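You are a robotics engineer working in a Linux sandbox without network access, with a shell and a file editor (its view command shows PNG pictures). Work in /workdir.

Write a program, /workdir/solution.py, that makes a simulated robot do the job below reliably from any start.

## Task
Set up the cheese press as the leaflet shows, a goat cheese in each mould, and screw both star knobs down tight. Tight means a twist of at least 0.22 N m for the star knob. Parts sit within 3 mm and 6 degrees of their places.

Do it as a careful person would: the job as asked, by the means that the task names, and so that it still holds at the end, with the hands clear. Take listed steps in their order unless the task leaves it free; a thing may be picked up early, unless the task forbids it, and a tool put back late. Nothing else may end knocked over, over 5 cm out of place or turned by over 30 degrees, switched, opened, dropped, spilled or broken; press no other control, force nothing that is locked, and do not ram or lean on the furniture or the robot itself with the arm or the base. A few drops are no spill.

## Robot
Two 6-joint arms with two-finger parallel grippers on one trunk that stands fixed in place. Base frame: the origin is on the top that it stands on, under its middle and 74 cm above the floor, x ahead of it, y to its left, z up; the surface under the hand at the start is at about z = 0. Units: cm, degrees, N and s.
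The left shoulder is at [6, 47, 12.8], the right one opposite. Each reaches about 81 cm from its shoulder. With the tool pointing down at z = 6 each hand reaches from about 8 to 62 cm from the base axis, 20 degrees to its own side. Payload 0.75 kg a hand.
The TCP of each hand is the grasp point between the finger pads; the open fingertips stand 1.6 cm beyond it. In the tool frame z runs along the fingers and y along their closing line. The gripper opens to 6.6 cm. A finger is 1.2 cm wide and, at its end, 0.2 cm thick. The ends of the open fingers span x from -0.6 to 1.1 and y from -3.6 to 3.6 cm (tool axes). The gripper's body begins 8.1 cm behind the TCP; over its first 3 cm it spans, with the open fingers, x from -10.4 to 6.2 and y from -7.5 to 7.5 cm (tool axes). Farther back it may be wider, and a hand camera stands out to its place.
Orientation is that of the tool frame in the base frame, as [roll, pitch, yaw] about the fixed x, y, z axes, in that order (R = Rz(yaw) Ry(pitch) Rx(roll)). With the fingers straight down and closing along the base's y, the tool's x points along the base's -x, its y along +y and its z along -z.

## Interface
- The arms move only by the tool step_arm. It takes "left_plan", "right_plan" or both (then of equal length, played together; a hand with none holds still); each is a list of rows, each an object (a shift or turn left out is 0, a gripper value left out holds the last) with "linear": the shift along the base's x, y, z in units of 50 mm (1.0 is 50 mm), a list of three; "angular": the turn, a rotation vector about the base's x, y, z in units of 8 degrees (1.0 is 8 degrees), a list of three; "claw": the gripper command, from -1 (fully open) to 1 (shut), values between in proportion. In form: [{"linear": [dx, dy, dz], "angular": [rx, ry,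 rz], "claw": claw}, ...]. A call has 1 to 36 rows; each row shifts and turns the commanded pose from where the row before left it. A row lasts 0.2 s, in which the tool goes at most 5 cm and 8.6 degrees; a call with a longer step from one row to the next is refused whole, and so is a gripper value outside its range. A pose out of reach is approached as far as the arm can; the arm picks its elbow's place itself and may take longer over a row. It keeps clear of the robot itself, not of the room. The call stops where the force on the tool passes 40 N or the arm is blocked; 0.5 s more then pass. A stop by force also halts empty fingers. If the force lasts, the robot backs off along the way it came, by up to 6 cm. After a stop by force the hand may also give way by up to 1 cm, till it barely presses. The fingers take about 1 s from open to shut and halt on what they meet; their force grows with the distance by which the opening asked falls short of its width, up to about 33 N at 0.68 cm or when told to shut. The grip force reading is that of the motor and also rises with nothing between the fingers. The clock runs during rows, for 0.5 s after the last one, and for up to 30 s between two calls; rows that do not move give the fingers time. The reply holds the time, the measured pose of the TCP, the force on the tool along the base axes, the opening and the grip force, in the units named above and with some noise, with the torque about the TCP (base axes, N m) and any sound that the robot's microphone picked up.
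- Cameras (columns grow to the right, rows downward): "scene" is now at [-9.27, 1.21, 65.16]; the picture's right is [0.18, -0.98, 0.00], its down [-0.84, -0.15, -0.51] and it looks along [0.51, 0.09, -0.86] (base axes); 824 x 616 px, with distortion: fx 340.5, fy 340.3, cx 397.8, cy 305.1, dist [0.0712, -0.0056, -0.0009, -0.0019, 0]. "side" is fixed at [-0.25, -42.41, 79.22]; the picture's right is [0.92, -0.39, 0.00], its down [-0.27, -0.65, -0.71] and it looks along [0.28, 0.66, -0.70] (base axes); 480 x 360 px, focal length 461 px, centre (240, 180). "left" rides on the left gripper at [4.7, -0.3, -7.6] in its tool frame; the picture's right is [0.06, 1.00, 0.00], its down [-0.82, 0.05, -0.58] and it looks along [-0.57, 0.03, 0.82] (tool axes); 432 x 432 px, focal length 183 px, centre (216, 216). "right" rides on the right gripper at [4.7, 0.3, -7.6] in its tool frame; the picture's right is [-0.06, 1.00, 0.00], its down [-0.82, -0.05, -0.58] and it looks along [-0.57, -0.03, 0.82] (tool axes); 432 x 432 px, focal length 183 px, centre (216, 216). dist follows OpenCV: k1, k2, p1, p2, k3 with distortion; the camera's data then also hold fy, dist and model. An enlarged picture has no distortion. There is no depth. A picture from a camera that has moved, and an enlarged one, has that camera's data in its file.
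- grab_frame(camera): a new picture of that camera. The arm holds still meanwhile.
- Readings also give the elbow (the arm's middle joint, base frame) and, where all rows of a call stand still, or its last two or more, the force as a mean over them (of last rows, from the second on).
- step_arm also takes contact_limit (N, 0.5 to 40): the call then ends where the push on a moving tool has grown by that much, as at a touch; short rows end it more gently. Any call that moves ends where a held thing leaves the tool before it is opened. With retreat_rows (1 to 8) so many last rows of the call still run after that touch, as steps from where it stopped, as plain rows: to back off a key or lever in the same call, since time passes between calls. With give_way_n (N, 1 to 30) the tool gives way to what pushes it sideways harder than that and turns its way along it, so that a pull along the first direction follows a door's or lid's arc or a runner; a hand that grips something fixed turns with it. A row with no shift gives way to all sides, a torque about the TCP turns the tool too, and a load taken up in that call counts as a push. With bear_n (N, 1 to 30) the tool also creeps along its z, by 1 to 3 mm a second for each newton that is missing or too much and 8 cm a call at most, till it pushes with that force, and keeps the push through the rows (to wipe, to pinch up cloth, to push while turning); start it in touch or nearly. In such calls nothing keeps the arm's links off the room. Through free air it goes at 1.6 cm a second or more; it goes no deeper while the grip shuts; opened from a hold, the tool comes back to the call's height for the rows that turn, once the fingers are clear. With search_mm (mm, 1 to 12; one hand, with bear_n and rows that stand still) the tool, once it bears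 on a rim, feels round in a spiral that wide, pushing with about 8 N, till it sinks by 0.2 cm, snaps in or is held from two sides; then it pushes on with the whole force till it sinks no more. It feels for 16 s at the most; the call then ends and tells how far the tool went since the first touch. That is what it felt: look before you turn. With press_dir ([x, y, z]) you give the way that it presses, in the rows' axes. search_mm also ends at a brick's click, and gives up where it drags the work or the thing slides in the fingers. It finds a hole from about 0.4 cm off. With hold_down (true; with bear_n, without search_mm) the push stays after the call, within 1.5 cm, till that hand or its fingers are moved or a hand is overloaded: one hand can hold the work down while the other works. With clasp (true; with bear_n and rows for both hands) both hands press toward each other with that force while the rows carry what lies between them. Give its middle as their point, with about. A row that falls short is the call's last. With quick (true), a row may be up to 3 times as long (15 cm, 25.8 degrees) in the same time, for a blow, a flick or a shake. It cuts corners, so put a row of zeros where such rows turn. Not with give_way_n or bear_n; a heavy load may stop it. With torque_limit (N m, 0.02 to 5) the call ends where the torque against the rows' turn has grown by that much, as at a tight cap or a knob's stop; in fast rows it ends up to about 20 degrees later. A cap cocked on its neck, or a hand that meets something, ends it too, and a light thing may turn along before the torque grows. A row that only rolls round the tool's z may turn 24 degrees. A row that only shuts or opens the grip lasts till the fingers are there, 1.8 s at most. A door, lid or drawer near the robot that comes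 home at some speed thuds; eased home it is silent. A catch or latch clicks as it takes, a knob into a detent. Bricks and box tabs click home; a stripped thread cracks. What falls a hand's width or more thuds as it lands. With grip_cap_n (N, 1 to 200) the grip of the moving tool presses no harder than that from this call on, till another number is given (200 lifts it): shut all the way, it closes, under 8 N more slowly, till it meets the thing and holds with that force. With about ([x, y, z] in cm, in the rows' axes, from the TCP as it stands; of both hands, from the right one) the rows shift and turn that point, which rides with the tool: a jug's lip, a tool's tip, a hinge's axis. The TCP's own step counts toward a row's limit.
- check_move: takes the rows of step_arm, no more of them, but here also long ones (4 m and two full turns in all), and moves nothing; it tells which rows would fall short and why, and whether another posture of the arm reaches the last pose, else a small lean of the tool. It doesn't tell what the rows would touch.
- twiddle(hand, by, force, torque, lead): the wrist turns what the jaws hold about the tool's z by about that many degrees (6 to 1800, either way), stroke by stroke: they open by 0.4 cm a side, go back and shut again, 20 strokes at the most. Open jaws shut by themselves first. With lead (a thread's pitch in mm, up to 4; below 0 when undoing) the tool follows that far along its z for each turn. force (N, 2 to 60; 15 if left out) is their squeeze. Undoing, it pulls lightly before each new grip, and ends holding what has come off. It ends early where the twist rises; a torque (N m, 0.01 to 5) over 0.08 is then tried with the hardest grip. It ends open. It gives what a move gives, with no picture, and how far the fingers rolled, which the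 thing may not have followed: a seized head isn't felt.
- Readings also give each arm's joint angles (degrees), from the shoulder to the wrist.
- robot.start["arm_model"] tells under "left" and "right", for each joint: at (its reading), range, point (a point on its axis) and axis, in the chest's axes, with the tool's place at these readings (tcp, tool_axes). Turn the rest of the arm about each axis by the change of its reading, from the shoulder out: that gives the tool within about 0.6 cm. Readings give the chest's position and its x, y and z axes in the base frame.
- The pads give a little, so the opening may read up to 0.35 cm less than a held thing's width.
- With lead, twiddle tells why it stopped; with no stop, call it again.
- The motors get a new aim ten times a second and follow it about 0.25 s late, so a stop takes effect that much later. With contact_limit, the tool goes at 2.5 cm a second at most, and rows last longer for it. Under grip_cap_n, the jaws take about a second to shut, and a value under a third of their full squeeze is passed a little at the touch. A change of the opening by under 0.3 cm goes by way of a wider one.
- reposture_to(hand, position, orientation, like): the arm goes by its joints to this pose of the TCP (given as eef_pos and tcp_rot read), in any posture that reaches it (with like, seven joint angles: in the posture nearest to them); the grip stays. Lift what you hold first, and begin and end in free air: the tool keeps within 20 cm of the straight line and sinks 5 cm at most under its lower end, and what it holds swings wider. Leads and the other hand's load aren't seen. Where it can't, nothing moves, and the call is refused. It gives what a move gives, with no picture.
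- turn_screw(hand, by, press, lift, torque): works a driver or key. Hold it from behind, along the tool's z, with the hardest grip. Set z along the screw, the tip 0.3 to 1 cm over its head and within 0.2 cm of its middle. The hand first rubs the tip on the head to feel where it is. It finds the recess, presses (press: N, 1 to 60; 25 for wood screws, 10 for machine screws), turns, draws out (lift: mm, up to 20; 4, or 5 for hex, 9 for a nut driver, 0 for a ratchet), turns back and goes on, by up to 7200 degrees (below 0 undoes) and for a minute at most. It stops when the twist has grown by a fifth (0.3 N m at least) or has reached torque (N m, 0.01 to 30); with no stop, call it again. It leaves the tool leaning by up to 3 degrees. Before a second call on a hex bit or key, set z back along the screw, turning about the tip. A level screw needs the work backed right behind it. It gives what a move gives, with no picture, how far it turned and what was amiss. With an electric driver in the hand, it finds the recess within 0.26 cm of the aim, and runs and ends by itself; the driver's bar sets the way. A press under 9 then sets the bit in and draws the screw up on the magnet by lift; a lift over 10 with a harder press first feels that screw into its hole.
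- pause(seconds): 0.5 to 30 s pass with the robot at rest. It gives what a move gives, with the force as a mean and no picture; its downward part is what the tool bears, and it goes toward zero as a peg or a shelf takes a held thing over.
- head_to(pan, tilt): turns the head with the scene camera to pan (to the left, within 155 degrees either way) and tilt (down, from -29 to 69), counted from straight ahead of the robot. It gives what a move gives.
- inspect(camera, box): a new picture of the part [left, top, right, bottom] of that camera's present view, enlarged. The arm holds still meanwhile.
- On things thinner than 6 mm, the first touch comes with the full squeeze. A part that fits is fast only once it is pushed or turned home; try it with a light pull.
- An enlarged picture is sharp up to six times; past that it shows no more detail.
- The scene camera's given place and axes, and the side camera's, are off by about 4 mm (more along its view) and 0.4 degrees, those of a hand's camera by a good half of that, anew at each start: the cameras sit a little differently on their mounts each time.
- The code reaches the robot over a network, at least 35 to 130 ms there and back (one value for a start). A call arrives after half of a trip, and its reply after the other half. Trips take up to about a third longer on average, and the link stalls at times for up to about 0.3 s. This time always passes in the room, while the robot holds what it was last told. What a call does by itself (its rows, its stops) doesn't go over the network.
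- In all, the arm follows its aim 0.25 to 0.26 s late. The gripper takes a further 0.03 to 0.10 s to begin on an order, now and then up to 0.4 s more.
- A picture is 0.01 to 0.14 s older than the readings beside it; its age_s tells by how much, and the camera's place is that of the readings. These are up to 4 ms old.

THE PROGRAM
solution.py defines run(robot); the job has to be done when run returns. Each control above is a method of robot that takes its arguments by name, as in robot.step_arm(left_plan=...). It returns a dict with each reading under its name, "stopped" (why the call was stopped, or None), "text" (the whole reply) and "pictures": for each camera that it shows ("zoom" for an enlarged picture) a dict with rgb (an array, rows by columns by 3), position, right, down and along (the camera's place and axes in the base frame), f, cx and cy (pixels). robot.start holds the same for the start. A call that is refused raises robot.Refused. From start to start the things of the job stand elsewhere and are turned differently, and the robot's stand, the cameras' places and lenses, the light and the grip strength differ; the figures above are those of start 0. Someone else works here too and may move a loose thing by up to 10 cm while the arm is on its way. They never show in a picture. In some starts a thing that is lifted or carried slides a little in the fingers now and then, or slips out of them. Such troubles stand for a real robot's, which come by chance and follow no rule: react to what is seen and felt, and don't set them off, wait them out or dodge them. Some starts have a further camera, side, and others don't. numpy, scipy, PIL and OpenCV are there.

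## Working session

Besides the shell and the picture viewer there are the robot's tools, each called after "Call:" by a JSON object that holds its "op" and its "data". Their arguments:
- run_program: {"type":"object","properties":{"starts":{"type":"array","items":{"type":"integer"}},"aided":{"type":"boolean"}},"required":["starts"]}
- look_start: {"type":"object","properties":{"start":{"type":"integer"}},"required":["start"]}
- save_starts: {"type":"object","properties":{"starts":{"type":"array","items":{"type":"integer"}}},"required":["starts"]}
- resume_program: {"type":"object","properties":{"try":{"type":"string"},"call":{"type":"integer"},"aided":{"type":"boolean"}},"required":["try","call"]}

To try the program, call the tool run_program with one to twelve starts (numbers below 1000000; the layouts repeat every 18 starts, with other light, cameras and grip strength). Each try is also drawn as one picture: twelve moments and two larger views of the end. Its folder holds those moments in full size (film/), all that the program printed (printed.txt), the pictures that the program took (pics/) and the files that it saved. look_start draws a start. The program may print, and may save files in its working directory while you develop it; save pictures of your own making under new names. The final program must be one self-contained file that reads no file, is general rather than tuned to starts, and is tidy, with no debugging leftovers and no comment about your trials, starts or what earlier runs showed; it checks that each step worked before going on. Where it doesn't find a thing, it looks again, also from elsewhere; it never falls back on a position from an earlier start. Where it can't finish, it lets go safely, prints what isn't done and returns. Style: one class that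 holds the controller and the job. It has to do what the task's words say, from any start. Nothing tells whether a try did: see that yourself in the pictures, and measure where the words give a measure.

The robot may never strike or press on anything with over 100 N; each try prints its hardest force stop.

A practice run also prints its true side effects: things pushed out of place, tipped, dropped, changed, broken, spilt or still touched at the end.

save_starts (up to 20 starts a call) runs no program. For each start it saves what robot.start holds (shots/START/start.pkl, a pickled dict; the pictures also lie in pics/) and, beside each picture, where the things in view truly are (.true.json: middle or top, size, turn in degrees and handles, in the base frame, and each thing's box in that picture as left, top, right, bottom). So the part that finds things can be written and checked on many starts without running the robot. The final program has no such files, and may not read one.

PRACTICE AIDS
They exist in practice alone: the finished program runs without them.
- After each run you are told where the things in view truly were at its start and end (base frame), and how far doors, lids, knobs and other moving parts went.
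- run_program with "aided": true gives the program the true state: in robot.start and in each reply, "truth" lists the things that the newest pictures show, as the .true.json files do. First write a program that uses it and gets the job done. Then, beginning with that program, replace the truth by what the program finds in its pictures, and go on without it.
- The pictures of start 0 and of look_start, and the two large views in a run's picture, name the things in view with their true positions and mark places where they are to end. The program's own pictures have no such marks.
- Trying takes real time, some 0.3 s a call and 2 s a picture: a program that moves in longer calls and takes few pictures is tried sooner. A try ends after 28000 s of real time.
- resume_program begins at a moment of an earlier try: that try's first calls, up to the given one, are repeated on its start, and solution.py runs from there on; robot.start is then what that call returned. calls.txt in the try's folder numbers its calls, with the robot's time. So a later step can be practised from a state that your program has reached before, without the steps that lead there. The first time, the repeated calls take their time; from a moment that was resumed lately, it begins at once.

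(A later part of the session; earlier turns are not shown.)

```bash
cd /workdir && grep -n "" runs/021_start47/log.txt | sed -n 1,120p | cut -c1-220; cat runs/021_start47/calls.txt | sed -n 1,70p | cut -c1-150
```

```text
1:   6    7 leaflet [50.58 13.49] 0.95
2:   8    7    press [ 0.01 -0.01  0.    0.    0.   -0.06] [ 0.08 -0.07 -0.13  0.1   0.05 -0.03] 0.95 0.85
3:  10    7    press [-0.    0.    0.    0.    0.    0.04] [ 0.02 -0.02 -0.    0.02  0.02  0.01] 0.96 0.8
4:  10    7 survey {} bas(19.3,4.4):0.80 pla(34.4,-3.7):0.96 bar(46.8,5.0):0.95 boa(27.7,36.1):0.69 mou(28.6,25.4):0.91 mou(12.5,25.2):0.95 mou(36.5,25.3):0.81 che(35.7,35.9):0.98 che(27.7,36.1):0.97 che(19.8,36.3):0.96 
5:  11   14 ======== checkpoint plate
6:  11   14 plan plate loose right cost 0.5 [34.35 -3.7 ] yaw 90 [ 0.17  0.   -0.98] 
7:  14   19 mount right [ 0.05  0.12 -0.24  0.    0.    0.  ] 1.0
8:  15   19    look right [-0.18 -0.25 -0.01 -0.31  2.72  6.  ] [0.76] col:0.76 kno:0.95 mou:0.59 boa:1.00 bar:0.98 pla:0.85 bas:0.83
9:  17   23     steer 0 miss 0.32
10:  18   23    look right [-0.1   0.01  0.23 -0.45 -0.15 -0.03] [0.74] [-0.1  -0.08  0.    0.    0.   -0.25] *pla:0.99 col:1.00 col:1.00 kno:0.67 kno:0.59 spr:0.58 spr:0.70 che:0.97 che:0.86 mou:0.63 mou:0.53 boa:0.94 b
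11:  19   25     steer 1 miss 0.22
12:  21   25    look right [-0.02  0.04 -0.06  0.02 -0.02 -0.01] [0.65] [-0.03  0.04  0.    0.    0.   -0.06] *pla:0.94 col:1.00 col:1.00 kno:0.62 kno:0.30 spr:0.58 spr:0.42 che:0.90 che:0.79 mou:0.61 mou:0.03 mou:0.67 b
13:  23   28     steer 2 miss 0.09
14:  24   29       lower 0.60 [ 0.09 -0.11  0.13  0.24 -0.06 -0.15] [1.8, 2.1, 3.5]
15:  25   30       lower 0.00 [-0.09 -0.21 -0.37 -0.63  0.42 -0.19] [-1.8, -4.4, 4.3]
16:  30   34     steer 5 miss 0.08
17:  31   36   gripped plate 6.14 22.9
18:  34   37     in hand [ 0.14 -0.03  0.22 -0.1   0.18  0.11] 0.94 313
19:     <35 step_arm: stopped in row 10 (right hand): the held thing left the tool; the commanded pose is now the measured one>
20:  35   40 MISHAP the plate has slipped out of the fingers
21:Trouble: the plate has slipped out of the fingers.
22:  41   52    press [-0.    0.    0.    0.    0.   -0.02] [ 0. -0. -0.  0.  0.  0.] 0.96 0.84
23:  41   52 survey {} bas(19.3,4.4):0.84 bar(46.8,5.0):0.96 boa(27.7,36.1):0.72 mou(28.6,25.4):0.91 mou(12.5,25.2):0.93 mou(36.5,25.3):0.80 che(35.7,35.9):0.95 che(27.7,36.1):0.96 che(19.8,36.3):0.97 fol(29.7,48.1):0.87
24:  42   54 ======== checkpoint plate
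25:  42   54 MISHAP no plate can be brought to its place
26:Trouble: no plate can be brought to its place.
27:  45   59    press [-0. -0.  0.  0.  0.  0.] [ 0. -0. -0.  0.  0. -0.] 0.96 0.84
28:  45   59 survey {} bas(19.3,4.4):0.84 bar(46.8,5.0):0.95 boa(27.7,36.1):0.67 mou(28.6,25.4):0.93 mou(12.5,25.2):0.94 mou(36.5,25.3):0.80 che(35.7,35.9):0.93 che(27.7,36.1):0.98 che(19.8,36.3):0.96 fol(29.7,48.1):0.89
29:  46   61 ======== checkpoint plate
30:  46   61 MISHAP no plate can be brought to its place
31:Trouble: no plate can be brought to its place.
32:  49   66    press [ 0.    0.    0.    0.    0.   -0.01] [ 0. -0.  0.  0.  0.  0.] 0.96 0.83
33:  49   66 survey {} bas(19.3,4.4):0.83 bar(46.8,5.0):0.96 boa(27.7,36.1):0.70 mou(28.6,25.4):0.90 mou(12.5,25.2):0.93 mou(36.5,25.3):0.79 che(35.7,35.9):0.95 che(27.7,36.1):0.97 che(19.8,36.3):0.96 fol(29.7,48.1):0.85
34:  50   68 ======== checkpoint plate
35:  50   68 MISHAP no plate can be brought to its place
36:Trouble: no plate can be brought to its place.
37:  53   73    press [ 0. -0.  0.  0.  0.  0.] [ 0.   -0.    0.    0.01  0.   -0.  ] 0.96 0.84
38:  53   73 survey {} bas(19.3,4.4):0.84 bar(46.8,5.0):0.96 boa(27.7,36.1):0.73 mou(28.6,25.4):0.92 mou(12.5,25.2):0.92 mou(36.5,25.3):0.81 che(35.7,36.0):0.94 che(27.7,36.1):0.97 che(19.8,36.3):0.96 fol(29.7,48.1):0.86
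39:  54   75 ======== checkpoint plate
40:  54   75 MISHAP no plate can be brought to its place
41:Trouble: no plate can be brought to its place.
42:  57   80    press [ 0.    0.    0.    0.    0.   -0.01] [-0. -0.  0.  0.  0.  0.] 0.96 0.84
43:  57   80 survey {} bas(19.3,4.4):0.84 bar(46.8,5.0):0.96 boa(27.7,36.1):0.72 mou(28.6,25.4):0.90 mou(12.5,25.2):0.92 mou(36.5,25.3):0.81 che(35.7,36.0):0.96 che(27.7,36.1):0.98 che(19.8,36.3):0.97 fol(29.7,48.1):0.87
44:  58   83 ======== checkpoint plate
45:  58   83 MISHAP no plate can be brought to its place
46:Trouble: no plate can be brought to its place.
47:  61   88    press [0. 0. 0. 0. 0. 0.] [ 0. -0.  0.  0.  0. -0.] 0.96 0.86
48:  61   88 survey {} bas(19.3,4.4):0.86 bar(46.8,5.0):0.96 boa(27.7,36.1):0.73 mou(28.6,25.4):0.92 mou(12.5,25.2):0.92 mou(36.5,25.3):0.81 che(35.7,36.0):0.95 che(27.7,36.1):0.96 che(19.8,36.3):0.96 fol(29.7,48.1):0.88
49:  62   90 ======== checkpoint plate
50:  62   90 MISHAP no plate can be brought to its place
51:Trouble: no plate can be brought to its place.
52:  65   95    press [-0.   -0.    0.    0.    0.   -0.01] [ 0. -0. -0.  0. -0.  0.] 0.96 0.84
53:  65   95 survey {} bas(19.3,4.4):0.84 bar(46.8,5.0):0.95 boa(27.7,36.1):0.67 mou(28.6,25.4):0.91 mou(12.5,25.2):0.93 mou(36.5,25.3):0.80 che(35.7,36.0):0.98 che(27.8,36.1):0.97 che(19.8,36.3):0.98 fol(29.7,48.1):0.93
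54:  66   97 ======== checkpoint plate
55:  66   97 MISHAP no plate can be brought to its place
56:Trouble: no plate can be brought to its place.
57:  69  103    press [-0.   -0.    0.    0.    0.    0.03] [ 0.   -0.01 -0.    0.    0.    0.01] 0.96 0.85
58:  69  103 survey {} bas(19.3,4.4):0.85 bar(46.8,5.0):0.94 boa(27.7,36.1):0.72 mou(28.6,25.4):0.90 mou(12.5,25.2):0.94 mou(36.5,25.3):0.82 che(35.7,36.0):0.98 che(27.7,36.1):0.97 che(19.8,36.3):0.97 fol(29.6,48.1):0.92
59:  70  105 ======== checkpoint plate
60:  70  105 MISHAP no plate can be brought to its place
61:Trouble: no plate can be brought to its place.
62:  73  110    press [ 0.    0.    0.    0.    0.   -0.02] [-0. -0. -0.  0. -0.  0.] 0.96 0.85
63:  73  110 survey {} bas(19.3,4.4):0.85 bar(46.8,5.0):0.95 boa(27.7,36.1):0.73 mou(28.6,25.4):0.91 mou(12.5,25.2):0.91 mou(36.5,25.3):0.79 che(35.7,36.0):0.95 che(27.7,36.1):0.98 che(19.8,36.3):0.96 fol(29.7,48.1):0.86
64:  74  112 ======== checkpoint plate
65:  74  112 MISHAP no plate can be brought to its place
66:Trouble: no plate can be brought to its place.
67:  77  117    press [-0. -0.  0.  0.  0.  0.] [ 0.   -0.   -0.    0.01  0.    0.  ] 0.97 0.84
68:  77  117 survey {} bas(19.3,4.4):0.84 bar(46.8,5.0):0.95 boa(27.7,36.1):0.72 mou(28.6,25.4):0.90 mou(12.5,25.2):0.91 mou(36.5,25.3):0.79 che(35.7,36.0):0.96 che(27.7,36.1):0.97 che(19.8,36.3):0.97 fol(29.7,48.1):0.88
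69:  78  120 ======== checkpoint plate
70:  78  120 MISHAP no plate can be brought to its place
71:Trouble: no plate can be brought to its place.
72:  81  124    press [-0.  0.  0.  0.  0. -0.] [ 0. -0. -0.  0.  0.  0.] 0.96 0.85
73:  81  124 survey {} bas(19.3,4.4):0.85 bar(46.8,5.0):0.96 boa(27.7,36.1):0.73 mou(28.6,25.4):0.90 mou(12.5,25.2):0.93 mou(36.5,25.3):0.81 che(35.7,36.0):0.94 che(27.7,36.1):0.98 che(19.8,36.3):0.96 fol(29.7,48.1):0.85
74:  82  126 ======== checkpoint plate
75:  82  126 MISHAP no plate can be brought to its place
76:Trouble: no plate can be brought to its place.
77:  85  132    press [-0.    0.    0.    0.    0.   -0.01] [ 0. -0. -0.  0.  0.  0.] 0.96 0.85
78:  85  132 survey {} bas(19.3,4.4):0.85 bar(46.8,5.0):0.96 boa(27.7,36.1):0.72 mou(28.6,25.4):0.91 mou(12.5,25.2):0.92 mou(36.5,25.3):0.80 che(35.7,36.0):0.94 che(27.7,36.2):0.97 che(19.8,36.3):0.97 fol(29.7,48.1):0.85
79:  86  134 ======== checkpoint plate
80:  86  134 MISHAP no plate can be brought to its place
81:Trouble: no plate can be brought to its place.
82:  89  139    press [ 0.  0.  0.  0.  0. -0.] [-0. -0. -0.  0. -0.  0.] 0.96 0.84
83:  89  139 survey {} bas(19.3,4.4):0.84 bar(46.8,5.0):0.95 boa(27.7,36.1):0.73 mou(28.6,25.4):0.90 mou(12.5,25.2):0.94 mou(36.5,25.3):0.81 che(35.7,36.0):0.97 che(27.7,36.2):0.97 che(19.8,36.3):0.97 fol(29.7,48.1):0.83
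84:  90  141 ======== checkpoint plate
85:  90  141 MISHAP no plate can be brought to its place
86:Trouble: no plate can be brought to its place.
87:  93  146    press [-0.  0.  0.  0.  0. -0.] [ 0.   -0.   -0.    0.01  0.    0.  ] 0.96 0.85
88:  93  146 survey {} bas(19.3,4.4):0.85 bar(46.8,5.0):0.95 boa(27.7,36.1):0.72 mou(28.6,25.4):0.90 mou(12.5,25.2):0.92 mou(36.5,25.3):0.81 che(35.7,36.0):0.95 che(27.7,36.2):0.97 che(19.8,36.3):0.96 fol(29.7,48.1):0.86
89:  94  148 ======== checkpoint plate
90:  94  148 MISHAP no plate can be brought to its place
91:Trouble: no plate can be brought to its place.
92:Not done: a plate is not in its place.
93:Not done: a mould is not in its place.
94:Not done: a mould is not in its place.
95:Not done: a mould is not in its place.
96:Not done: a cheese is not in its place.
97:Not done: a cheese is not in its place.
98:Not done: a cheese is not in its place.
99:Not done: a follower is not in its place.
100:Not done: a follower is not in its place.
101:Not done: a follower is not in its place.
102:Not done: a bar is not in its place.
103:Not done: a collar is not in its place.
104:Not done: a collar is not in its place.
105:Not done: a spring is not in its place.
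106:Not done: a spring is not in its place.
107:Not done: a collar is not in its place.
108:Not done: a collar is not in its place.
109:Not done: a knob is not in its place.
110:Not done: a knob is not in its place.
111:Not done: a knob is not tight.
112:Not done: a knob is not tight.
113:END 95 153.5
1 3.5 s step_arm
2 5.9 s step_arm
3 7.2 s head_to
4 7.3 s grab_frame
5 7.4 s inspect
6 7.6 s inspect
7 10.9 s inspect
8 11.1 s inspect
9 11.5 s inspect
10 11.6 s inspect
11 13.6 s pause
12 14.6 s step_arm
13 19.1 s step_arm
14 19.2 s inspect
15 19.5 s inspect
16 22.5 s step_arm
17 23.4 s step_arm
18 23.5 s inspect
19 25.2 s step_arm
20 25.4 s inspect
21 25.5 s inspect
22 27.0 s step_arm
23 27.8 s step_arm
24 28.7 s step_arm
25 29.5 s step_arm
26 30.4 s step_arm
27 31.2 s step_arm
28 32.0 s step_arm
29 32.9 s step_arm
30 33.7 s step_arm
31 35.7 s step_arm
32 37.0 s step_arm
33 37.1 s inspect
34 37.2 s inspect
35 40.2 s step_arm
36 42.9 s pause
37 43.9 s step_arm
38 46.0 s step_arm
39 51.5 s step_arm
40 51.6 s inspect
41 51.7 s inspect
42 54.0 s pause
43 58.7 s pause
44 58.9 s inspect
45 59.0 s inspect
46 60.9 s pause
47 65.8 s pause
48 66.0 s inspect
49 66.1 s inspect
50 68.2 s pause
51 73.0 s pause
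52 73.2 s inspect
53 73.3 s inspect
54 75.4 s pause
55 80.3 s pause
56 80.4 s inspect
57 80.6 s inspect
58 82.6 s pause
59 87.7 s pause
60 87.8 s inspect
61 88.0 s inspect
62 90.0 s pause
63 95.0 s pause
64 95.1 s inspect
65 95.2 s inspect
66 97.4 s pause
67 102.7 s pause
68 102.9 s inspect
69 103.0 s inspect
70 105.1 s pause
```

View /workdir/runs/021_start47/film.png

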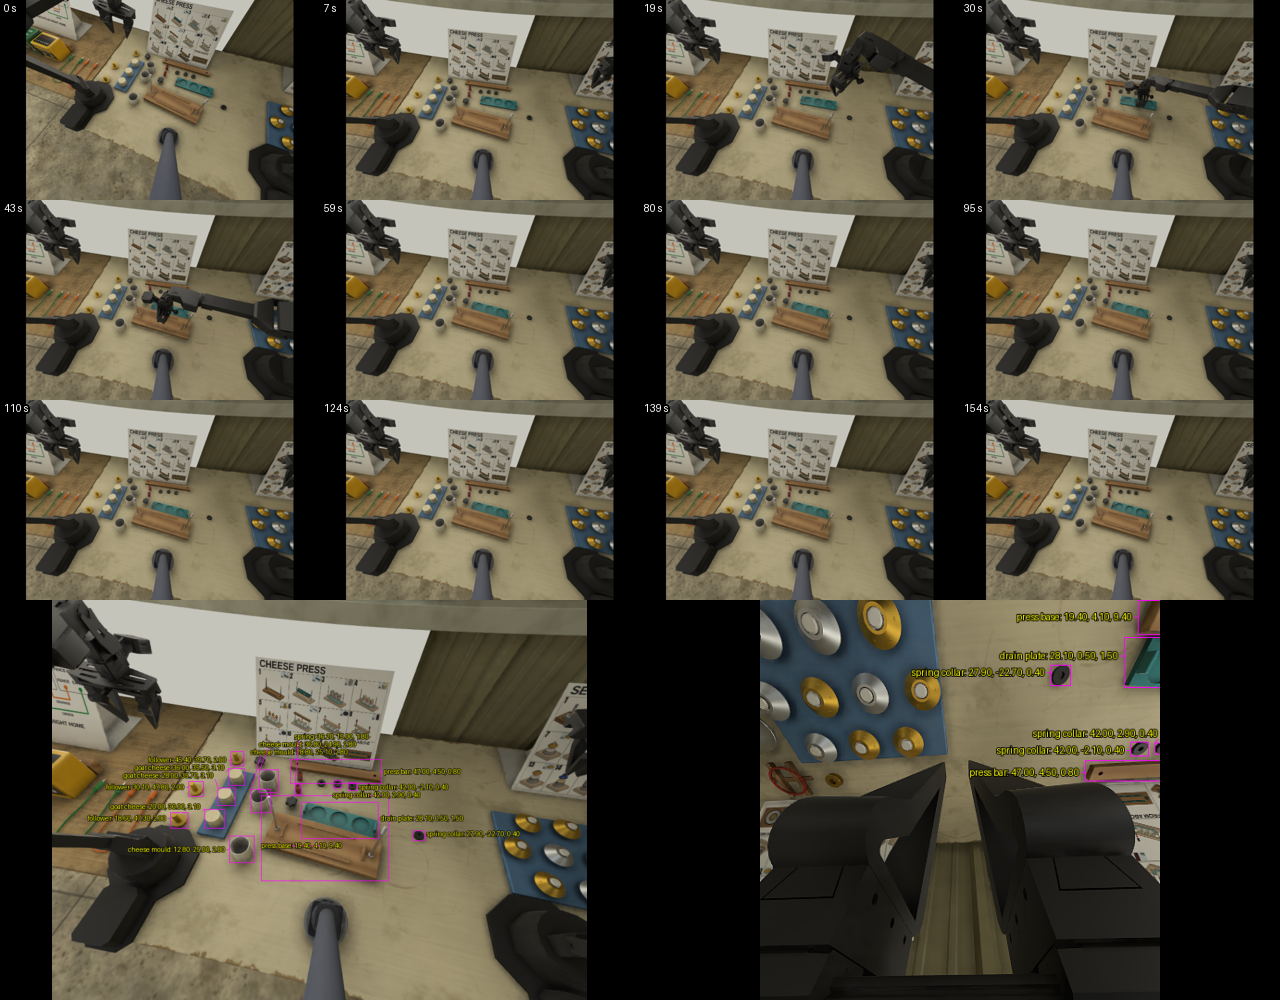

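```bash
cd /workdir; for d in runs/01[6-9]_* runs/02*; do [ -f $d/log.txt ] && echo "$d: $(grep -h 'slipped' $d/log.txt | grep MISHAP | awk '{printf "%s@%s ", $5,$1}')"; done
```

```text
runs/016_start0: 
runs/016_start3: 
runs/016_start4: 
runs/016_start7: 
runs/017_start5: 
runs/018_start18: 
runs/018_start19: 
runs/018_start21: 
runs/018_start22: 
runs/018_start23: 
runs/018_start24: 
runs/018_start25: 
runs/018_start26: spring@760 
runs/018_start27: 
runs/018_start28: 
runs/018_start29: plate@43 
runs/018_start32: mould@80 
runs/019_start18: 
runs/019_start19: 
runs/019_start21: 
runs/019_start22: 
runs/019_start23: 
runs/019_start24: 
runs/019_start25: 
runs/019_start26: 
runs/019_start27: 
runs/019_start28: 
runs/019_start29: 
runs/019_start32: 
runs/020_start18: 
runs/020_start22: 
runs/020_start23: 
runs/020_start27: 
runs/020_start28: 
runs/020_start32: 
runs/021_start40: spring@1093 
runs/021_start41: 
runs/021_start42: 
runs/021_start43: 
runs/021_start44: 
runs/021_start45: 
runs/021_start46: cheese@288 
runs/021_start47: plate@35 
runs/021_start48: 
runs/021_start49: spring@618 
runs/021_start50: 
runs/021_start51: 
```

```bash
cd /workdir && for d in runs/021_*; do echo "== $d $(tail -1 $d/log.txt)"; [ $d != runs/021_start47 ] && grep -E "MISHAP|BLOCKED" $d/log.txt | cut -c1-110; done
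```

```text
== runs/021_start40 END 1922 1966.5
 407  388   BLOCKED follower (0, 0, 0) z 0.6 left 0.40
 549  499   BLOCKED collar (0, 0, 0) z 0.4 left 2.60
 567  512   BLOCKED collar (0, 0, 0) z 5.2 left 0.81
 582  522   BLOCKED collar (0, 0.13, 0) z 5.2 left 0.88
 595  530   BLOCKED collar (0, -0.13, 0) z 5.2 left 0.85
 610  540   BLOCKED collar (0.13, 0, 0.4) z 5.2 left 0.85
 642  560   BLOCKED collar (-0.13, 0, -0.4) z 0.4 left 2.70
 643  562 MISHAP the collar did not go into its place
 699  614   BLOCKED collar (0, 0, 0) z 2.8 left 2.61
 771  675   BLOCKED collar (0, 0, 0) z 5.2 left 0.72
 775  678 MISHAP the collar has turned in the fingers
 793  696 MISHAP the collar does not sit in its place
 832  742   BLOCKED collar (0, 0, 0) z 5.2 left 0.47
 837  746 MISHAP the collar has turned in the fingers
 853  762 MISHAP the collar does not sit in its place
 859  776 MISHAP no collar can be brought to its place
 898  822   BLOCKED collar (0, 0, 0) z 5.2 left 0.57
 902  825 MISHAP the collar has turned in the fingers
 923  846 MISHAP the collar does not sit in its place
 929  861 MISHAP no collar can be brought to its place
1093 1022 MISHAP the spring has slipped out of the fingers
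1583 1485 MISHAP the knob does not take the thread
1738 1662 MISHAP a knob does not come tight
1771 1721 MISHAP a knob does not come tight
1802 1780 MISHAP a knob does not come tight
== runs/021_start41 END 1213 1225.0
 458  448   BLOCKED bar (0, 0, 0) z 6.8 left 0.44
 491  468   BLOCKED bar (0, 0, 0) z 2.0 left 2.82
 520  489   BLOCKED bar (0, 0.13, 0) z 4.4 left 0.43
== runs/021_start42 END 1265 1294.2
 572  544   BLOCKED collar (0, 0, 0) z 0.4 left 2.61
 587  556   BLOCKED collar (0, 0, 0) z 5.2 left 0.79
 605  569   BLOCKED collar (0, 0.13, 0) z 5.2 left 0.75
== runs/021_start43 END 1184 1176.0
 362  327   BLOCKED follower (0, 0, 0) z 0.2 left 0.35
== runs/021_start44 END 1250 1337.8
  18   27 MISHAP the plate is not where it was
 492  523   BLOCKED bar (0, 0, 0) z 4.4 left 0.35
 529  549   BLOCKED bar (0, 0, 0) z 2.0 left 2.72
 557  570   BLOCKED bar (0, 0.13, 0) z 4.4 left 0.33
 638  639   BLOCKED collar (0, 0, 0) z 0.4 left 2.61
== runs/021_start45 END 1239 1249.3
 142  143 MISHAP the mould is not where it was
 358  348   BLOCKED follower (0, 0, 0) z 0.6 left 0.62
 503  479   BLOCKED bar (0, 0, 0) z 6.8 left 0.34
 547  507   BLOCKED bar (0, 0, 0) z 0.4 left 0.46
 655  607   BLOCKED collar (0, 0, 0) z 0.4 left 2.73
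== runs/021_start46 END 1301 1328.8
 288  278 MISHAP the cheese has slipped out of the fingers
 521  500   BLOCKED bar (0, 0, 0) z 2.0 left 0.95
 556  524   BLOCKED bar (0, 0, 0) z 2.0 left 2.69
1012  948 MISHAP the fingers did not get down beside the knob
== runs/021_start47 END 95 153.5
== runs/021_start48 END 1254 1261.6
 351  338   BLOCKED follower (0, 0, 0) z 0.6 left 0.44
 368  349   BLOCKED follower (0, 0, 0) z 0.2 left 0.33
 514  482   BLOCKED bar (0, 0, 0) z 2.0 left 0.81
 549  506   BLOCKED bar (0, 0, 0) z 2.0 left 2.71
== runs/021_start49 END 1174 1200.2
 484  446   BLOCKED bar (0, 0, 0) z 0.1 left 0.80
 618  571 MISHAP the spring has slipped out of the fingers
== runs/021_start50 END 1185 1253.6
== runs/021_start51 END 1162 1170.7
 703  645 MISHAP the spring is not where it was
```

```bash
cd /workdir && show(){ awk -v a=$2 -v b=$3 '$1+0>=a && $1+0<=b' runs/021_start$1/log.txt | cut -c1-170; echo; }; show 42 548 625; show 44 618 660
```

```text
 548  529     steer 4 miss 0.15
 550  529     in hand [ 0.   -0.01 -0.   -0.02 -0.06 -0.  ] 0.85 88
 550  529    look right [-0.04 -0.02  0.04 -0.05 -0.07  0.03] [0.8] mou:0.89 mou:0.92 boa:1.00 bar:0.77 pla:0.66 bas:0.79
 555  535     steer 5 miss 0.09
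 556  535       lower 0.91 [0.05 0.03 0.07 0.01 0.01 0.06] [0.0, -1.1, 3.4]
 557  536       lower 0.68 [-0.04  0.02  0.    0.01  0.    0.08] [2.8, 9.7, 3.0]
 558  537       lower 0.45 [-0.07  0.06 -0.08  0.13 -0.11 -0.18] [2.3, 9.2, 2.0]
 559  538       lower 0.23 [-0.05  0.06 -0.13  0.22 -0.1  -0.06] [0.0, 3.0, 3.4]
 560  539       lower 0.00 [-0.04  0.04 -0.07 -0.09  0.11  0.14] [-0.9, 0.1, 2.1]
 562  539     in hand [ 0.02 -0.01 -0.04 -0.18  1.14 -0.  ] 0.76 88
 562  539   sunk collar (0, 0, 0) z 5.2 left -0.00
 563  540       lower 1.77 [-0.03  0.05 -0.16 -0.42  0.27 -0.06] [2.9, 10.6, 2.7]
 564  540       lower 1.18 [-0.05 -0.04  0.04  0.18 -0.02  0.01] [3.0, 11.9, 3.4]
 565  541       lower 0.59 [-0.06 -0.07 -0.09  0.48 -0.11  0.09] [0.0, 2.2, 4.2]
 566  542       lower 0.00 [-0.07 -0.08  0.15  0.09 -0.01  0.09] [-0.9, 3.4, 15.6]
 568  542     in hand [ 0.01  0.01 -0.01 -0.17 -0.35 -0.  ] 0.7 88
 568  542   sunk collar (0, 0, 0) z 2.8 left 0.17
 569  543       lower 2.05 [-0.07 -0.08  0.46  0.44  0.06 -0.  ] [-1.6, -3.0, 17.8]
 572  544     in hand [ 0.01 -0.   -0.08 -0.23 -0.97 -0.01] 0.71 88
 572  544   BLOCKED collar (0, 0, 0) z 0.4 left 2.61
 575  548     steer 2 miss 0.10
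 577  548     in hand [-0.02  0.01  0.03  0.02 -1.43  0.  ] 0.81 88
 577  548    look right [-0.    0.02 -0.01  0.02 -0.04 -0.02] [0.8] mou:0.85 mou:0.95 boa:0.99 bar:0.79 pla:0.65 bas:0.76
 580  551     steer 3 miss 0.07
 581  552       lower 0.90 [ 0.12 -0.06  0.03 -0.03 -0.09 -0.32] [3.3, 8.6, 2.5]
 582  553       lower 0.67 [ 0.09 -0.1   0.13 -0.24  0.01 -0.12] [0.5, 1.3, 2.2]
 583  554       lower 0.45 [ 0.08 -0.07  0.32  0.17 -0.09 -0.19] [2.3, 5.0, 11.2]
 584  555       lower 0.45 [ 0.05 -0.02  0.31  0.77 -0.28 -0.05] [2.1, 1.3, 16.4]
 587  556     in hand [ 0.01  0.   -0.03 -0.07  0.44 -0.  ] 0.83 88
 587  556   BLOCKED collar (0, 0, 0) z 5.2 left 0.79
 589  558     steer 1 miss 0.09
 591  558     in hand [-0.02 -0.    0.03 -0.02 -0.62 -0.  ] 0.82 88
 591  558    look right [-0.01  0.   -0.04 -0.02  0.06 -0.01] [0.77] mou:0.84 mou:0.99 boa:1.00 bar:0.76 pla:0.58 bas:0.80
 598  564     steer 7 miss 0.04
 599  565       lower 0.91 [-0.02 -0.17  0.06 -0.17 -0.11  0.17] [3.1, 11.0, 3.5]
 600  566       lower 0.69 [-0.09 -0.14  0.04 -0.07  0.18 -0.02] [-1.6, -3.4, 3.7]
 601  567       lower 0.46 [-0.09 -0.06  0.25  0.23  0.08 -0.  ] [1.5, 3.4, 14.1]
 602  568       lower 0.46 [-0.08 -0.01  0.23  0.63 -0.01  0.03] [0.7, 1.8, 16.2]
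 605  569     in hand [ 0.02  0.   -0.04 -0.08  1.07 -0.  ] 0.84 88
 605  569   BLOCKED collar (0, 0.13, 0) z 5.2 left 0.75
 607  571     steer 1 miss 0.06
 609  571     in hand [-0.01 -0.    0.02 -0.01 -0.85  0.  ] 0.83 88
 609  571    look right [-0.   -0.01 -0.01  0.01 -0.02 -0.06] [0.77] mou:0.82 mou:0.96 boa:1.00 bar:0.76 pla:0.63 bas:0.79
 612  574     steer 3 miss 0.06
 613  575       lower 0.89 [-0.05 -0.18 -0.07 -0.26  0.13 -0.18] [3.3, 9.8, 2.2]
 614  576       lower 0.67 [-0.01 -0.06 -0.04  0.04  0.03 -0.15] [0.2, 3.9, 2.9]
 615  577       lower 0.45 [-0.01 -0.05 -0.08 -0.38  0.25  0.23] [1.0, 1.6, 4.4]
 616  577       lower 0.22 [ 0.02 -0.07 -0.12 -0.38  0.15  0.26] [2.8, 9.8, 1.0]
 617  578       lower 0.00 [ 0.05  0.02 -0.09 -0.06  0.04 -0.  ] [3.4, 12.4, 2.8]
 619  578     in hand [ 0.01 -0.   -0.02 -0.    0.88 -0.  ] 0.78 88
 619  578   sunk collar (0, -0.13, 0) z 5.2 left -0.05
 620  579       lower 1.74 [-0.03  0.07 -0.07 -0.03 -0.07 -0.3 ] [2.6, 10.8, 2.9]
 621  580       lower 1.16 [-0.07 -0.06 -0.09  0.07 -0.07 -0.25] [2.7, 11.5, 1.8]
 622  581       lower 0.58 [-0.07 -0.11 -0.16  0.25 -0.03  0.32] [1.1, 1.6, 2.4]
 623  582       lower 0.00 [-0.1  -0.08  0.16  0.06  0.05  0.02] [0.5, 0.4, 7.3]
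 624  582       lower 0.00 [-0.02  0.   -0.06 -0.34  0.05  0.01] [-1.2, -6.3, -0.4]

 618  627     steer 1 miss 0.07
 620  627     in hand [ 0.01  0.   -0.02  0.01  0.46  0.  ] 0.83 92
 620  627    look right [-0.08 -0.03  0.02 -0.08 -0.08 -0.08] [0.84] pla:0.69 col:0.87 mou:0.87 mou:1.00 boa:0.90 bar:0.78 bas:0.85
 621  629     steer 1 miss 0.06
 622  630       lower 0.99 [-0.03  0.02 -0.1  -0.09 -0.1   0.12] [4.8, 10.8, 4.3]
 623  630       lower 0.75 [-0.02 -0.   -0.11  0.   -0.07  0.12] [4.8, 10.7, 2.9]
 624  631       lower 0.50 [ 0.01  0.01 -0.16  0.17  0.1  -0.18] [1.3, 3.5, 1.3]
 625  632       lower 0.25 [-0.06 -0.03 -0.04  0.1   0.29 -0.2 ] [0.5, 1.6, 3.5]
 626  633       lower 0.00 [-0.06 -0.01 -0.04 -0.15  0.1   0.01] [1.0, 2.1, 4.0]
 628  633     in hand [ 0.02  0.01 -0.03 -0.01  1.31 -0.  ] 0.9 92
 628  633   sunk collar (0, 0, 0) z 5.2 left 0.02
 629  634       lower 1.79 [-0.02 -0.01 -0.08 -0.03 -0.02  0.04] [3.9, 11.3, 3.4]
 630  635       lower 1.19 [ 0.    0.01 -0.02  0.23 -0.14 -0.04] [0.0, 1.3, 4.7]
 631  636       lower 0.60 [ 0.04  0.05 -0.15 -0.28  0.11 -0.17] [-0.1, 1.1, 4.1]
 632  637       lower 0.00 [ 0.01 -0.02  0.1   0.19 -0.05  0.05] [3.1, 9.5, 6.6]
 634  637     in hand [ 0.01 -0.01 -0.04 -0.13 -0.62 -0.  ] 0.74 92
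 634  637   sunk collar (0, 0, 0) z 2.8 left 0.15
 635  638       lower 2.03 [ 0.04 -0.    0.48  0.82 -0.25  0.39] [-0.5, -2.2, 15.0]
 638  639     in hand [ 0.02  0.   -0.08 -0.23  1.96 -0.  ] 0.68 92
 638  639   BLOCKED collar (0, 0, 0) z 0.4 left 2.61
 640  642     steer 1 miss 0.09
 642  642     in hand [-0.05 -0.    0.09 -0.06 -3.09 -0.  ] 0.84 92
 642  642    look right [-0.04  0.04  0.    0.17 -0.04 -0.08] [0.84] pla:0.62 col:0.95 mou:0.93 mou:0.92 boa:0.90 bar:0.79 bas:0.86
 644  645     steer 2 miss 0.06
 645  646       lower 0.86 [ 0.02 -0.05 -0.05 -0.22 -0.31  0.09] [3.1, 5.5, 3.7]
 646  646       lower 0.64 [-0.05  0.07 -0.12  0.   -0.02  0.07] [-0.4, -1.4, 1.2]
 647  647       lower 0.43 [-0.08  0.06 -0.01 -0.03  0.08 -0.14] [4.9, 11.4, 3.5]
 648  648       lower 0.21 [-0.08 -0.01  0.08  0.07  0.1  -0.04] [3.9, 12.6, 4.1]
 649  649       lower 0.00 [-0.03  0.01 -0.06  0.19  0.03  0.18] [0.4, 2.7, 3.7]
 651  649     in hand [ 0.01  0.01 -0.03 -0.08  0.76 -0.  ] 0.84 92
 651  649   sunk collar (0, 0, 0) z 5.2 left -0.02
 652  650       lower 1.77 [-0.03  0.02 -0.04 -0.16 -0.08  0.18] [4.6, 11.2, 4.0]
 653  651       lower 1.18 [-0.04 -0.01  0.01  0.03 -0.01  0.08] [2.2, 11.7, 2.4]
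 654  652       lower 0.59 [-0.06 -0.02 -0.09  0.26 -0.03 -0.  ] [-0.5, 3.6, 3.5]
 655  653       lower 0.00 [-0.06 -0.02  0.12  0.13  0.03 -0.01] [-0.1, 3.0, 11.1]
 657  653     in hand [-0.01  0.02  0.    0.1  -1.17  0.  ] 0.79 92
 657  653   sunk collar (0, 0, 0) z 2.8 left 0.15
 658  654       lower 2.02 [-0.05  0.02 -0.31 -0.21  0.29  0.24] [-3.8, -8.3, -3.5]
 659  655       lower 1.52 [-0.03  0.03 -0.02 -0.3  -0.04  0.17] [3.4, 10.8, 2.0]
 660  656       lower 1.01 [-0.05  0.03  0.11  0.02 -0.03 -0.11] [2.2, 8.7, 2.1]
```

```bash
cd /workdir && show(){ awk -v a=$2 -v b=$3 '$1+0>=a && $1+0<=b' runs/021_start$1/log.txt | cut -c1-150; echo; }; show 44 476 580; show 46 535 558
```

```text
 477  513     steer 8 miss 0.12
 478  514       lower 0.70 [ 0.05  0.02  0.22 -0.08  0.14 -0.16] [1.5, 3.4, 0.5]
 479  515       lower 0.70 [-0.02 -0.03 -0.16  0.24 -0.14 -0.21] [1.5, 5.7, -3.3]
 480  516       lower 0.47 [-0.05 -0.04  0.02  0.23  0.15 -0.1 ] [-1.3, -3.5, -1.0]
 481  517       lower 0.23 [ 0.02 -0.03 -0.14 -0.24 -0.02 -0.1 ] [0.4, 1.1, 3.1]
 482  517       lower 0.00 [ 0.   -0.1  -0.25 -0.36  0.02 -0.07] [4.1, 12.0, 1.3]
 484  517     in hand [ 0.14 -0.01 -0.08  0.1  -0.15 -0.04] 0.88 113
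 484  517   sunk bar (0, 0, 0) z 6.8 left -0.17
 485  519       lower 1.63 [-0.01 -0.18 -0.31 -0.7   0.15  0.18] [0.1, 1.0, 2.9]
 486  519       lower 1.09 [ 0.05 -0.09 -0.08 -0.27  0.12  0.11] [4.5, 10.8, 2.8]
 487  520       lower 0.54 [ 0.03 -0.07 -0.21 -0.01  0.02 -0.16] [1.1, 2.9, 3.4]
 488  521       lower 0.00 [ 0.01 -0.05  0.25  0.34 -0.06 -0.13] [0.8, -1.9, 13.0]
 489  522       lower 0.00 [ 0.01 -0.04  0.24  0.08  0.05 -0.15] [-3.2, -16.7, 4.2]
 492  523     in hand [ 0.15 -0.   -0.08  0.1  -0.25 -0.1 ] 0.82 110
 492  523   BLOCKED bar (0, 0, 0) z 4.4 left 0.35
 494  526     steer 1 miss 0.07
 495  526     in hand [-0.03 -0.    0.03  0.06 -0.02 -0.03] 0.9 83
 495  526    look right [-0.01  0.05  0.04  0.11 -0.    0.12] [0.8] kno:0.91 boa:0.92
 497  526    press [-0.03 -0.    0.    0.    0.    0.  ] [ 0.01  0.   -0.02 -0.01  0.02 -0.  ] 0.93 0.86
 497  526    head [-0.13  0.19 -0.05 -0.12 -0.1   0.06] 0.71 112
 499  529     steer 2 miss 0.14
 501  529    press [-0.01 -0.01  0.    0.    0.   -0.01] [-0.01 -0.   -0.   -0.    0.   -0.  ] 0.93 0.94
 501  529    head [-0.02  0.01 -0.07  0.02 -0.05 -0.15] 0.7 118
 509  537     steer 8 miss 0.14
 510  538       lower 1.07 [-0.09  0.08 -0.08  0.22  0.11  0.09] [-0.9, -1.5, 0.8]
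 511  538       lower 0.86 [-0.01  0.05 -0.12  0.16  0.28  0.06] [-1.2, 0.7, 2.2]
 512  539       lower 0.64 [ 0.   -0.03 -0.03 -0.25 -0.07  0.08] [2.0, 7.5, 2.7]
 513  540       lower 0.43 [-0.04 -0.01 -0.05 -0.15 -0.04  0.08] [4.7, 13.5, 1.2]
 514  541       lower 0.21 [ 0.01 -0.09  0.03  0.07 -0.06 -0.05] [3.8, 13.8, 0.6]
 515  542       lower 0.00 [-0.01 -0.03 -0.02  0.32 -0.17  0.07] [0.6, 1.2, 3.7]
 517  542     in hand [ 0.02 -0.   -0.02  0.13  0.19  0.01] 0.88 110
 517  542   sunk bar (0, 0, 0) z 6.8 left 0.01
 518  543       lower 1.79 [-0.01  0.01 -0.36 -0.49  0.02 -0.09] [0.6, 1.4, 2.8]
 519  544       lower 1.20 [ 0.03 -0.03 -0.2  -0.41  0.34 -0.08] [2.6, 12.5, 1.0]
 520  545       lower 0.60 [ 0.01 -0.01  0.02  0.13  0.04 -0.07] [3.9, 13.2, 0.3]
 521  546       lower 0.00 [-0.04  0.    0.23  0.41 -0.16 -0.08] [-1.1, -3.5, 7.7]
 522  546       lower 0.00 [-0.05  0.06  0.23  0.38 -0.07 -0.04] [-3.9, -13.4, 3.0]
 525  547     in hand [-0.07  0.    0.02  0.02  0.   -0.02] 0.78 109
 525  547   sunk bar (0, 0, 0) z 4.4 left 0.32
 526  548       lower 2.11 [-0.07  0.12  0.52  0.88 -0.02  0.13] [1.0, 2.4, 12.8]
 529  549     in hand [-0.   -0.   -0.    0.12  0.53 -0.01] 0.75 110
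 529  549   BLOCKED bar (0, 0, 0) z 2.0 left 2.72
 531  552     steer 1 miss 0.11
 532  552     in hand [-0.03  0.    0.04  0.03  0.12 -0.05] 0.85 83
 532  552    look right [ 0.03  0.03  0.04  0.07 -0.23 -0.03] [0.86] kno:0.93 boa:0.92
 534  552    press [-0.02  0.    0.    0.    0.    0.01] [ 0.   -0.   -0.01 -0.    0.02 -0.  ] 0.93 0.86
 534  552    head [-0.05 -0.17  0.03  0.14  0.04 -0.27] 0.69 120
 536  556     steer 2 miss 0.11
 538  556    press [-0.01 -0.01  0.    0.    0.   -0.01] [-0.01 -0.   -0.   -0.    0.   -0.  ] 0.93 0.95
 538  556    head [-0.01 -0.   -0.12 -0.1  -0.05  0.14] 0.7 109
 542  560     steer 4 miss 0.07
 543  561       lower 0.86 [-0.14  0.03 -0.02 -0.09  0.06  0.09] [0.3, 1.8, 2.3]
 544  562       lower 0.65 [-0.13 -0.01  0.05 -0.15 -0.06  0.15] [2.5, 8.3, 2.6]
 545  562       lower 0.43 [-0.13  0.02 -0.01  0.06  0.21  0.12] [0.7, 4.9, 3.7]
 546  563       lower 0.22 [-0.11  0.02 -0.14  0.06  0.2   0.12] [-0.8, 2.4, 3.3]
 547  564       lower 0.00 [-0.11  0.03 -0.1  -0.1   0.05  0.18] [-0.9, 1.0, 2.0]
 549  564     in hand [ 0.23 -0.   -0.13  0.15  0.56  0.13] 0.92 113
 549  564   sunk bar (0, 0.13, 0) z 6.8 left 0.09
 550  565       lower 1.74 [-0.05 -0.18 -0.08 -0.35  0.   -0.2 ] [-1.6, -3.4, 5.4]
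 551  566       lower 1.16 [-0.02 -0.18 -0.05 -0.32 -0.1  -0.04] [-1.7, -4.7, 5.7]
 552  567       lower 0.58 [ 0.15 -0.1   0.04 -0.11  0.17 -0.26] [-3.9, -12.7, 6.3]
 553  568       lower 0.00 [ 0.04 -0.08  0.2   0.2   0.47 -0.28] [-1.7, -6.3, 14.3]
 554  569       lower 0.00 [-0.05 -0.07  0.18  0.04  0.02  0.06] [-4.5, -16.5, 10.9]
 557  570     in hand [-0.12  0.   -0.01  0.02 -0.25  0.12] 0.76 109
 557  570   BLOCKED bar (0, 0.13, 0) z 4.4 left 0.33
 560  573     steer 2 miss 0.06
 561  573     in hand [-0.05  0.    0.05  0.07 -0.24 -0.01] 0.91 83
 561  573    look right [-0.01  0.03  0.03  0.02 -0.04  0.05] [0.85] col:0.95 kno:0.91 boa:1.00
 563  573    press [0.01 0.04 0.   0.   0.   0.1 ] [ 0.   -0.   -0.    0.    0.01 -0.  ] 0.94 0.94
 563  573    head [-0.06 -0.05 -0.06  0.04 -0.04 -0.09] 0.65 120
 564  576     steer 1 miss 0.09
 566  576    press [-0.   -0.01  0.    0.    0.   -0.  ] [-0.01 -0.    0.   -0.    0.   -0.  ] 0.95 0.96
 566  576    head [-0.02 -0.01 -0.11  0.   -0.01 -0.12] 0.68 114
 568  578     steer 2 miss 0.06
 569  579       lower 0.92 [-0.02 -0.04 -0.07  0.06  0.1  -0.09] [3.4, 13.3, 2.1]
 570  580       lower 0.69 [ 0.04 -0.06 -0.37 -0.01 -0.03 -0.13] [1.5, 2.8, 3.0]
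 571  581       lower 0.46 [ 0.04 -0.05 -0.16  0.09  0.01 -0.22] [-2.3, -3.6, -0.3]
 572  582       lower 0.23 [-0.01 -0.08 -0.13 -0.63 -0.07 -0.05] [-3.1, -9.3, -4.5]
 573  583       lower 0.00 [-0.02 -0.02  0.08 -0.3   0.15  0.08] [4.0, 12.7, 2.0]
 575  583     in hand [ 0.03 -0.01 -0.03  0.08 -0.03  0.01] 0.9 111
 575  583   sunk bar (0, -0.13, 0) z 6.8 left 0.15
 576  584       lower 1.99 [ 0.01 -0.02  0.13  0.06  0.11 -0.09] [3.2, 11.0, 1.9]
 577  585       lower 1.50 [ 0.03  0.04 -0.18  0.25 -0.13  0.09] [0.8, 1.7, 3.0]
 578  586       lower 1.00 [ 0.   -0.02 -0.23 -0.04  0.06 -0.09] [1.2, 1.8, 3.8]
 579  586       lower 0.50 [ 0.02 -0.05 -0.21 -0.04  0.06 -0.19] [1.0, 2.1, 2.9]
 580  587       lower 0.00 [ 0.03 -0.11 -0.23 -0.29  0.16 -0.22] [0.2, -0.8, 2.6]

 538  514     steer 8 miss 0.18
 539  514       lower 0.73 [-0.05  0.04 -0.1   0.17 -0.24 -0.03] [0.7, -1.6, 3.1]
 540  515       lower 0.49 [ 0.02 -0.01  0.04 -0.15  0.23 -0.14] [-0.1, -2.0, 2.0]
 541  516       lower 0.24 [-0.02  0.06 -0.08 -0.05  0.2  -0.04] [0.0, -1.7, 2.4]
 542  517       lower 0.00 [ 0.01  0.08 -0.15  0.2  -0.15  0.35] [0.9, -0.8, 2.5]
 544  517     in hand [ 0.15  0.02  0.03 -0.1  -0.5   0.15] 0.91 106
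 544  517   sunk bar (0, 0, 0) z 6.8 left -0.14
 545  518       lower 1.64 [ 0.04  0.13 -0.17  0.   -0.18 -0.03] [1.5, -1.3, 3.1]
 546  519       lower 1.09 [ 0.02  0.09 -0.22  0.28  0.16  0.06] [1.9, -1.5, 3.3]
 547  520       lower 0.55 [ 0.01  0.03 -0.14  0.39  0.24  0.03] [1.0, -0.8, 3.7]
 548  520       lower 0.00 [ 0.02  0.    0.18 -0.21 -0.23  0.  ] [3.7, -6.3, 5.3]
 549  521       lower 0.00 [ 0.02  0.01  0.17 -0.29 -0.12 -0.02] [-2.5, 4.9, 8.2]
 552  522     in hand [ 0.09  0.01  0.   -0.1  -0.27  0.09] 0.82 105
 552  522   sunk bar (0, 0, 0) z 4.4 left 0.29
 553  523       lower 2.04 [ 0.04  0.1   0.51 -0.46 -0.13 -0.13] [-2.3, 15.5, 7.2]
 556  524     in hand [-0.03  0.    0.01 -0.07 -0.19  0.04] 0.78 106
 556  524   BLOCKED bar (0, 0, 0) z 2.0 left 2.69
 558  527     steer 1 miss 0.10
```

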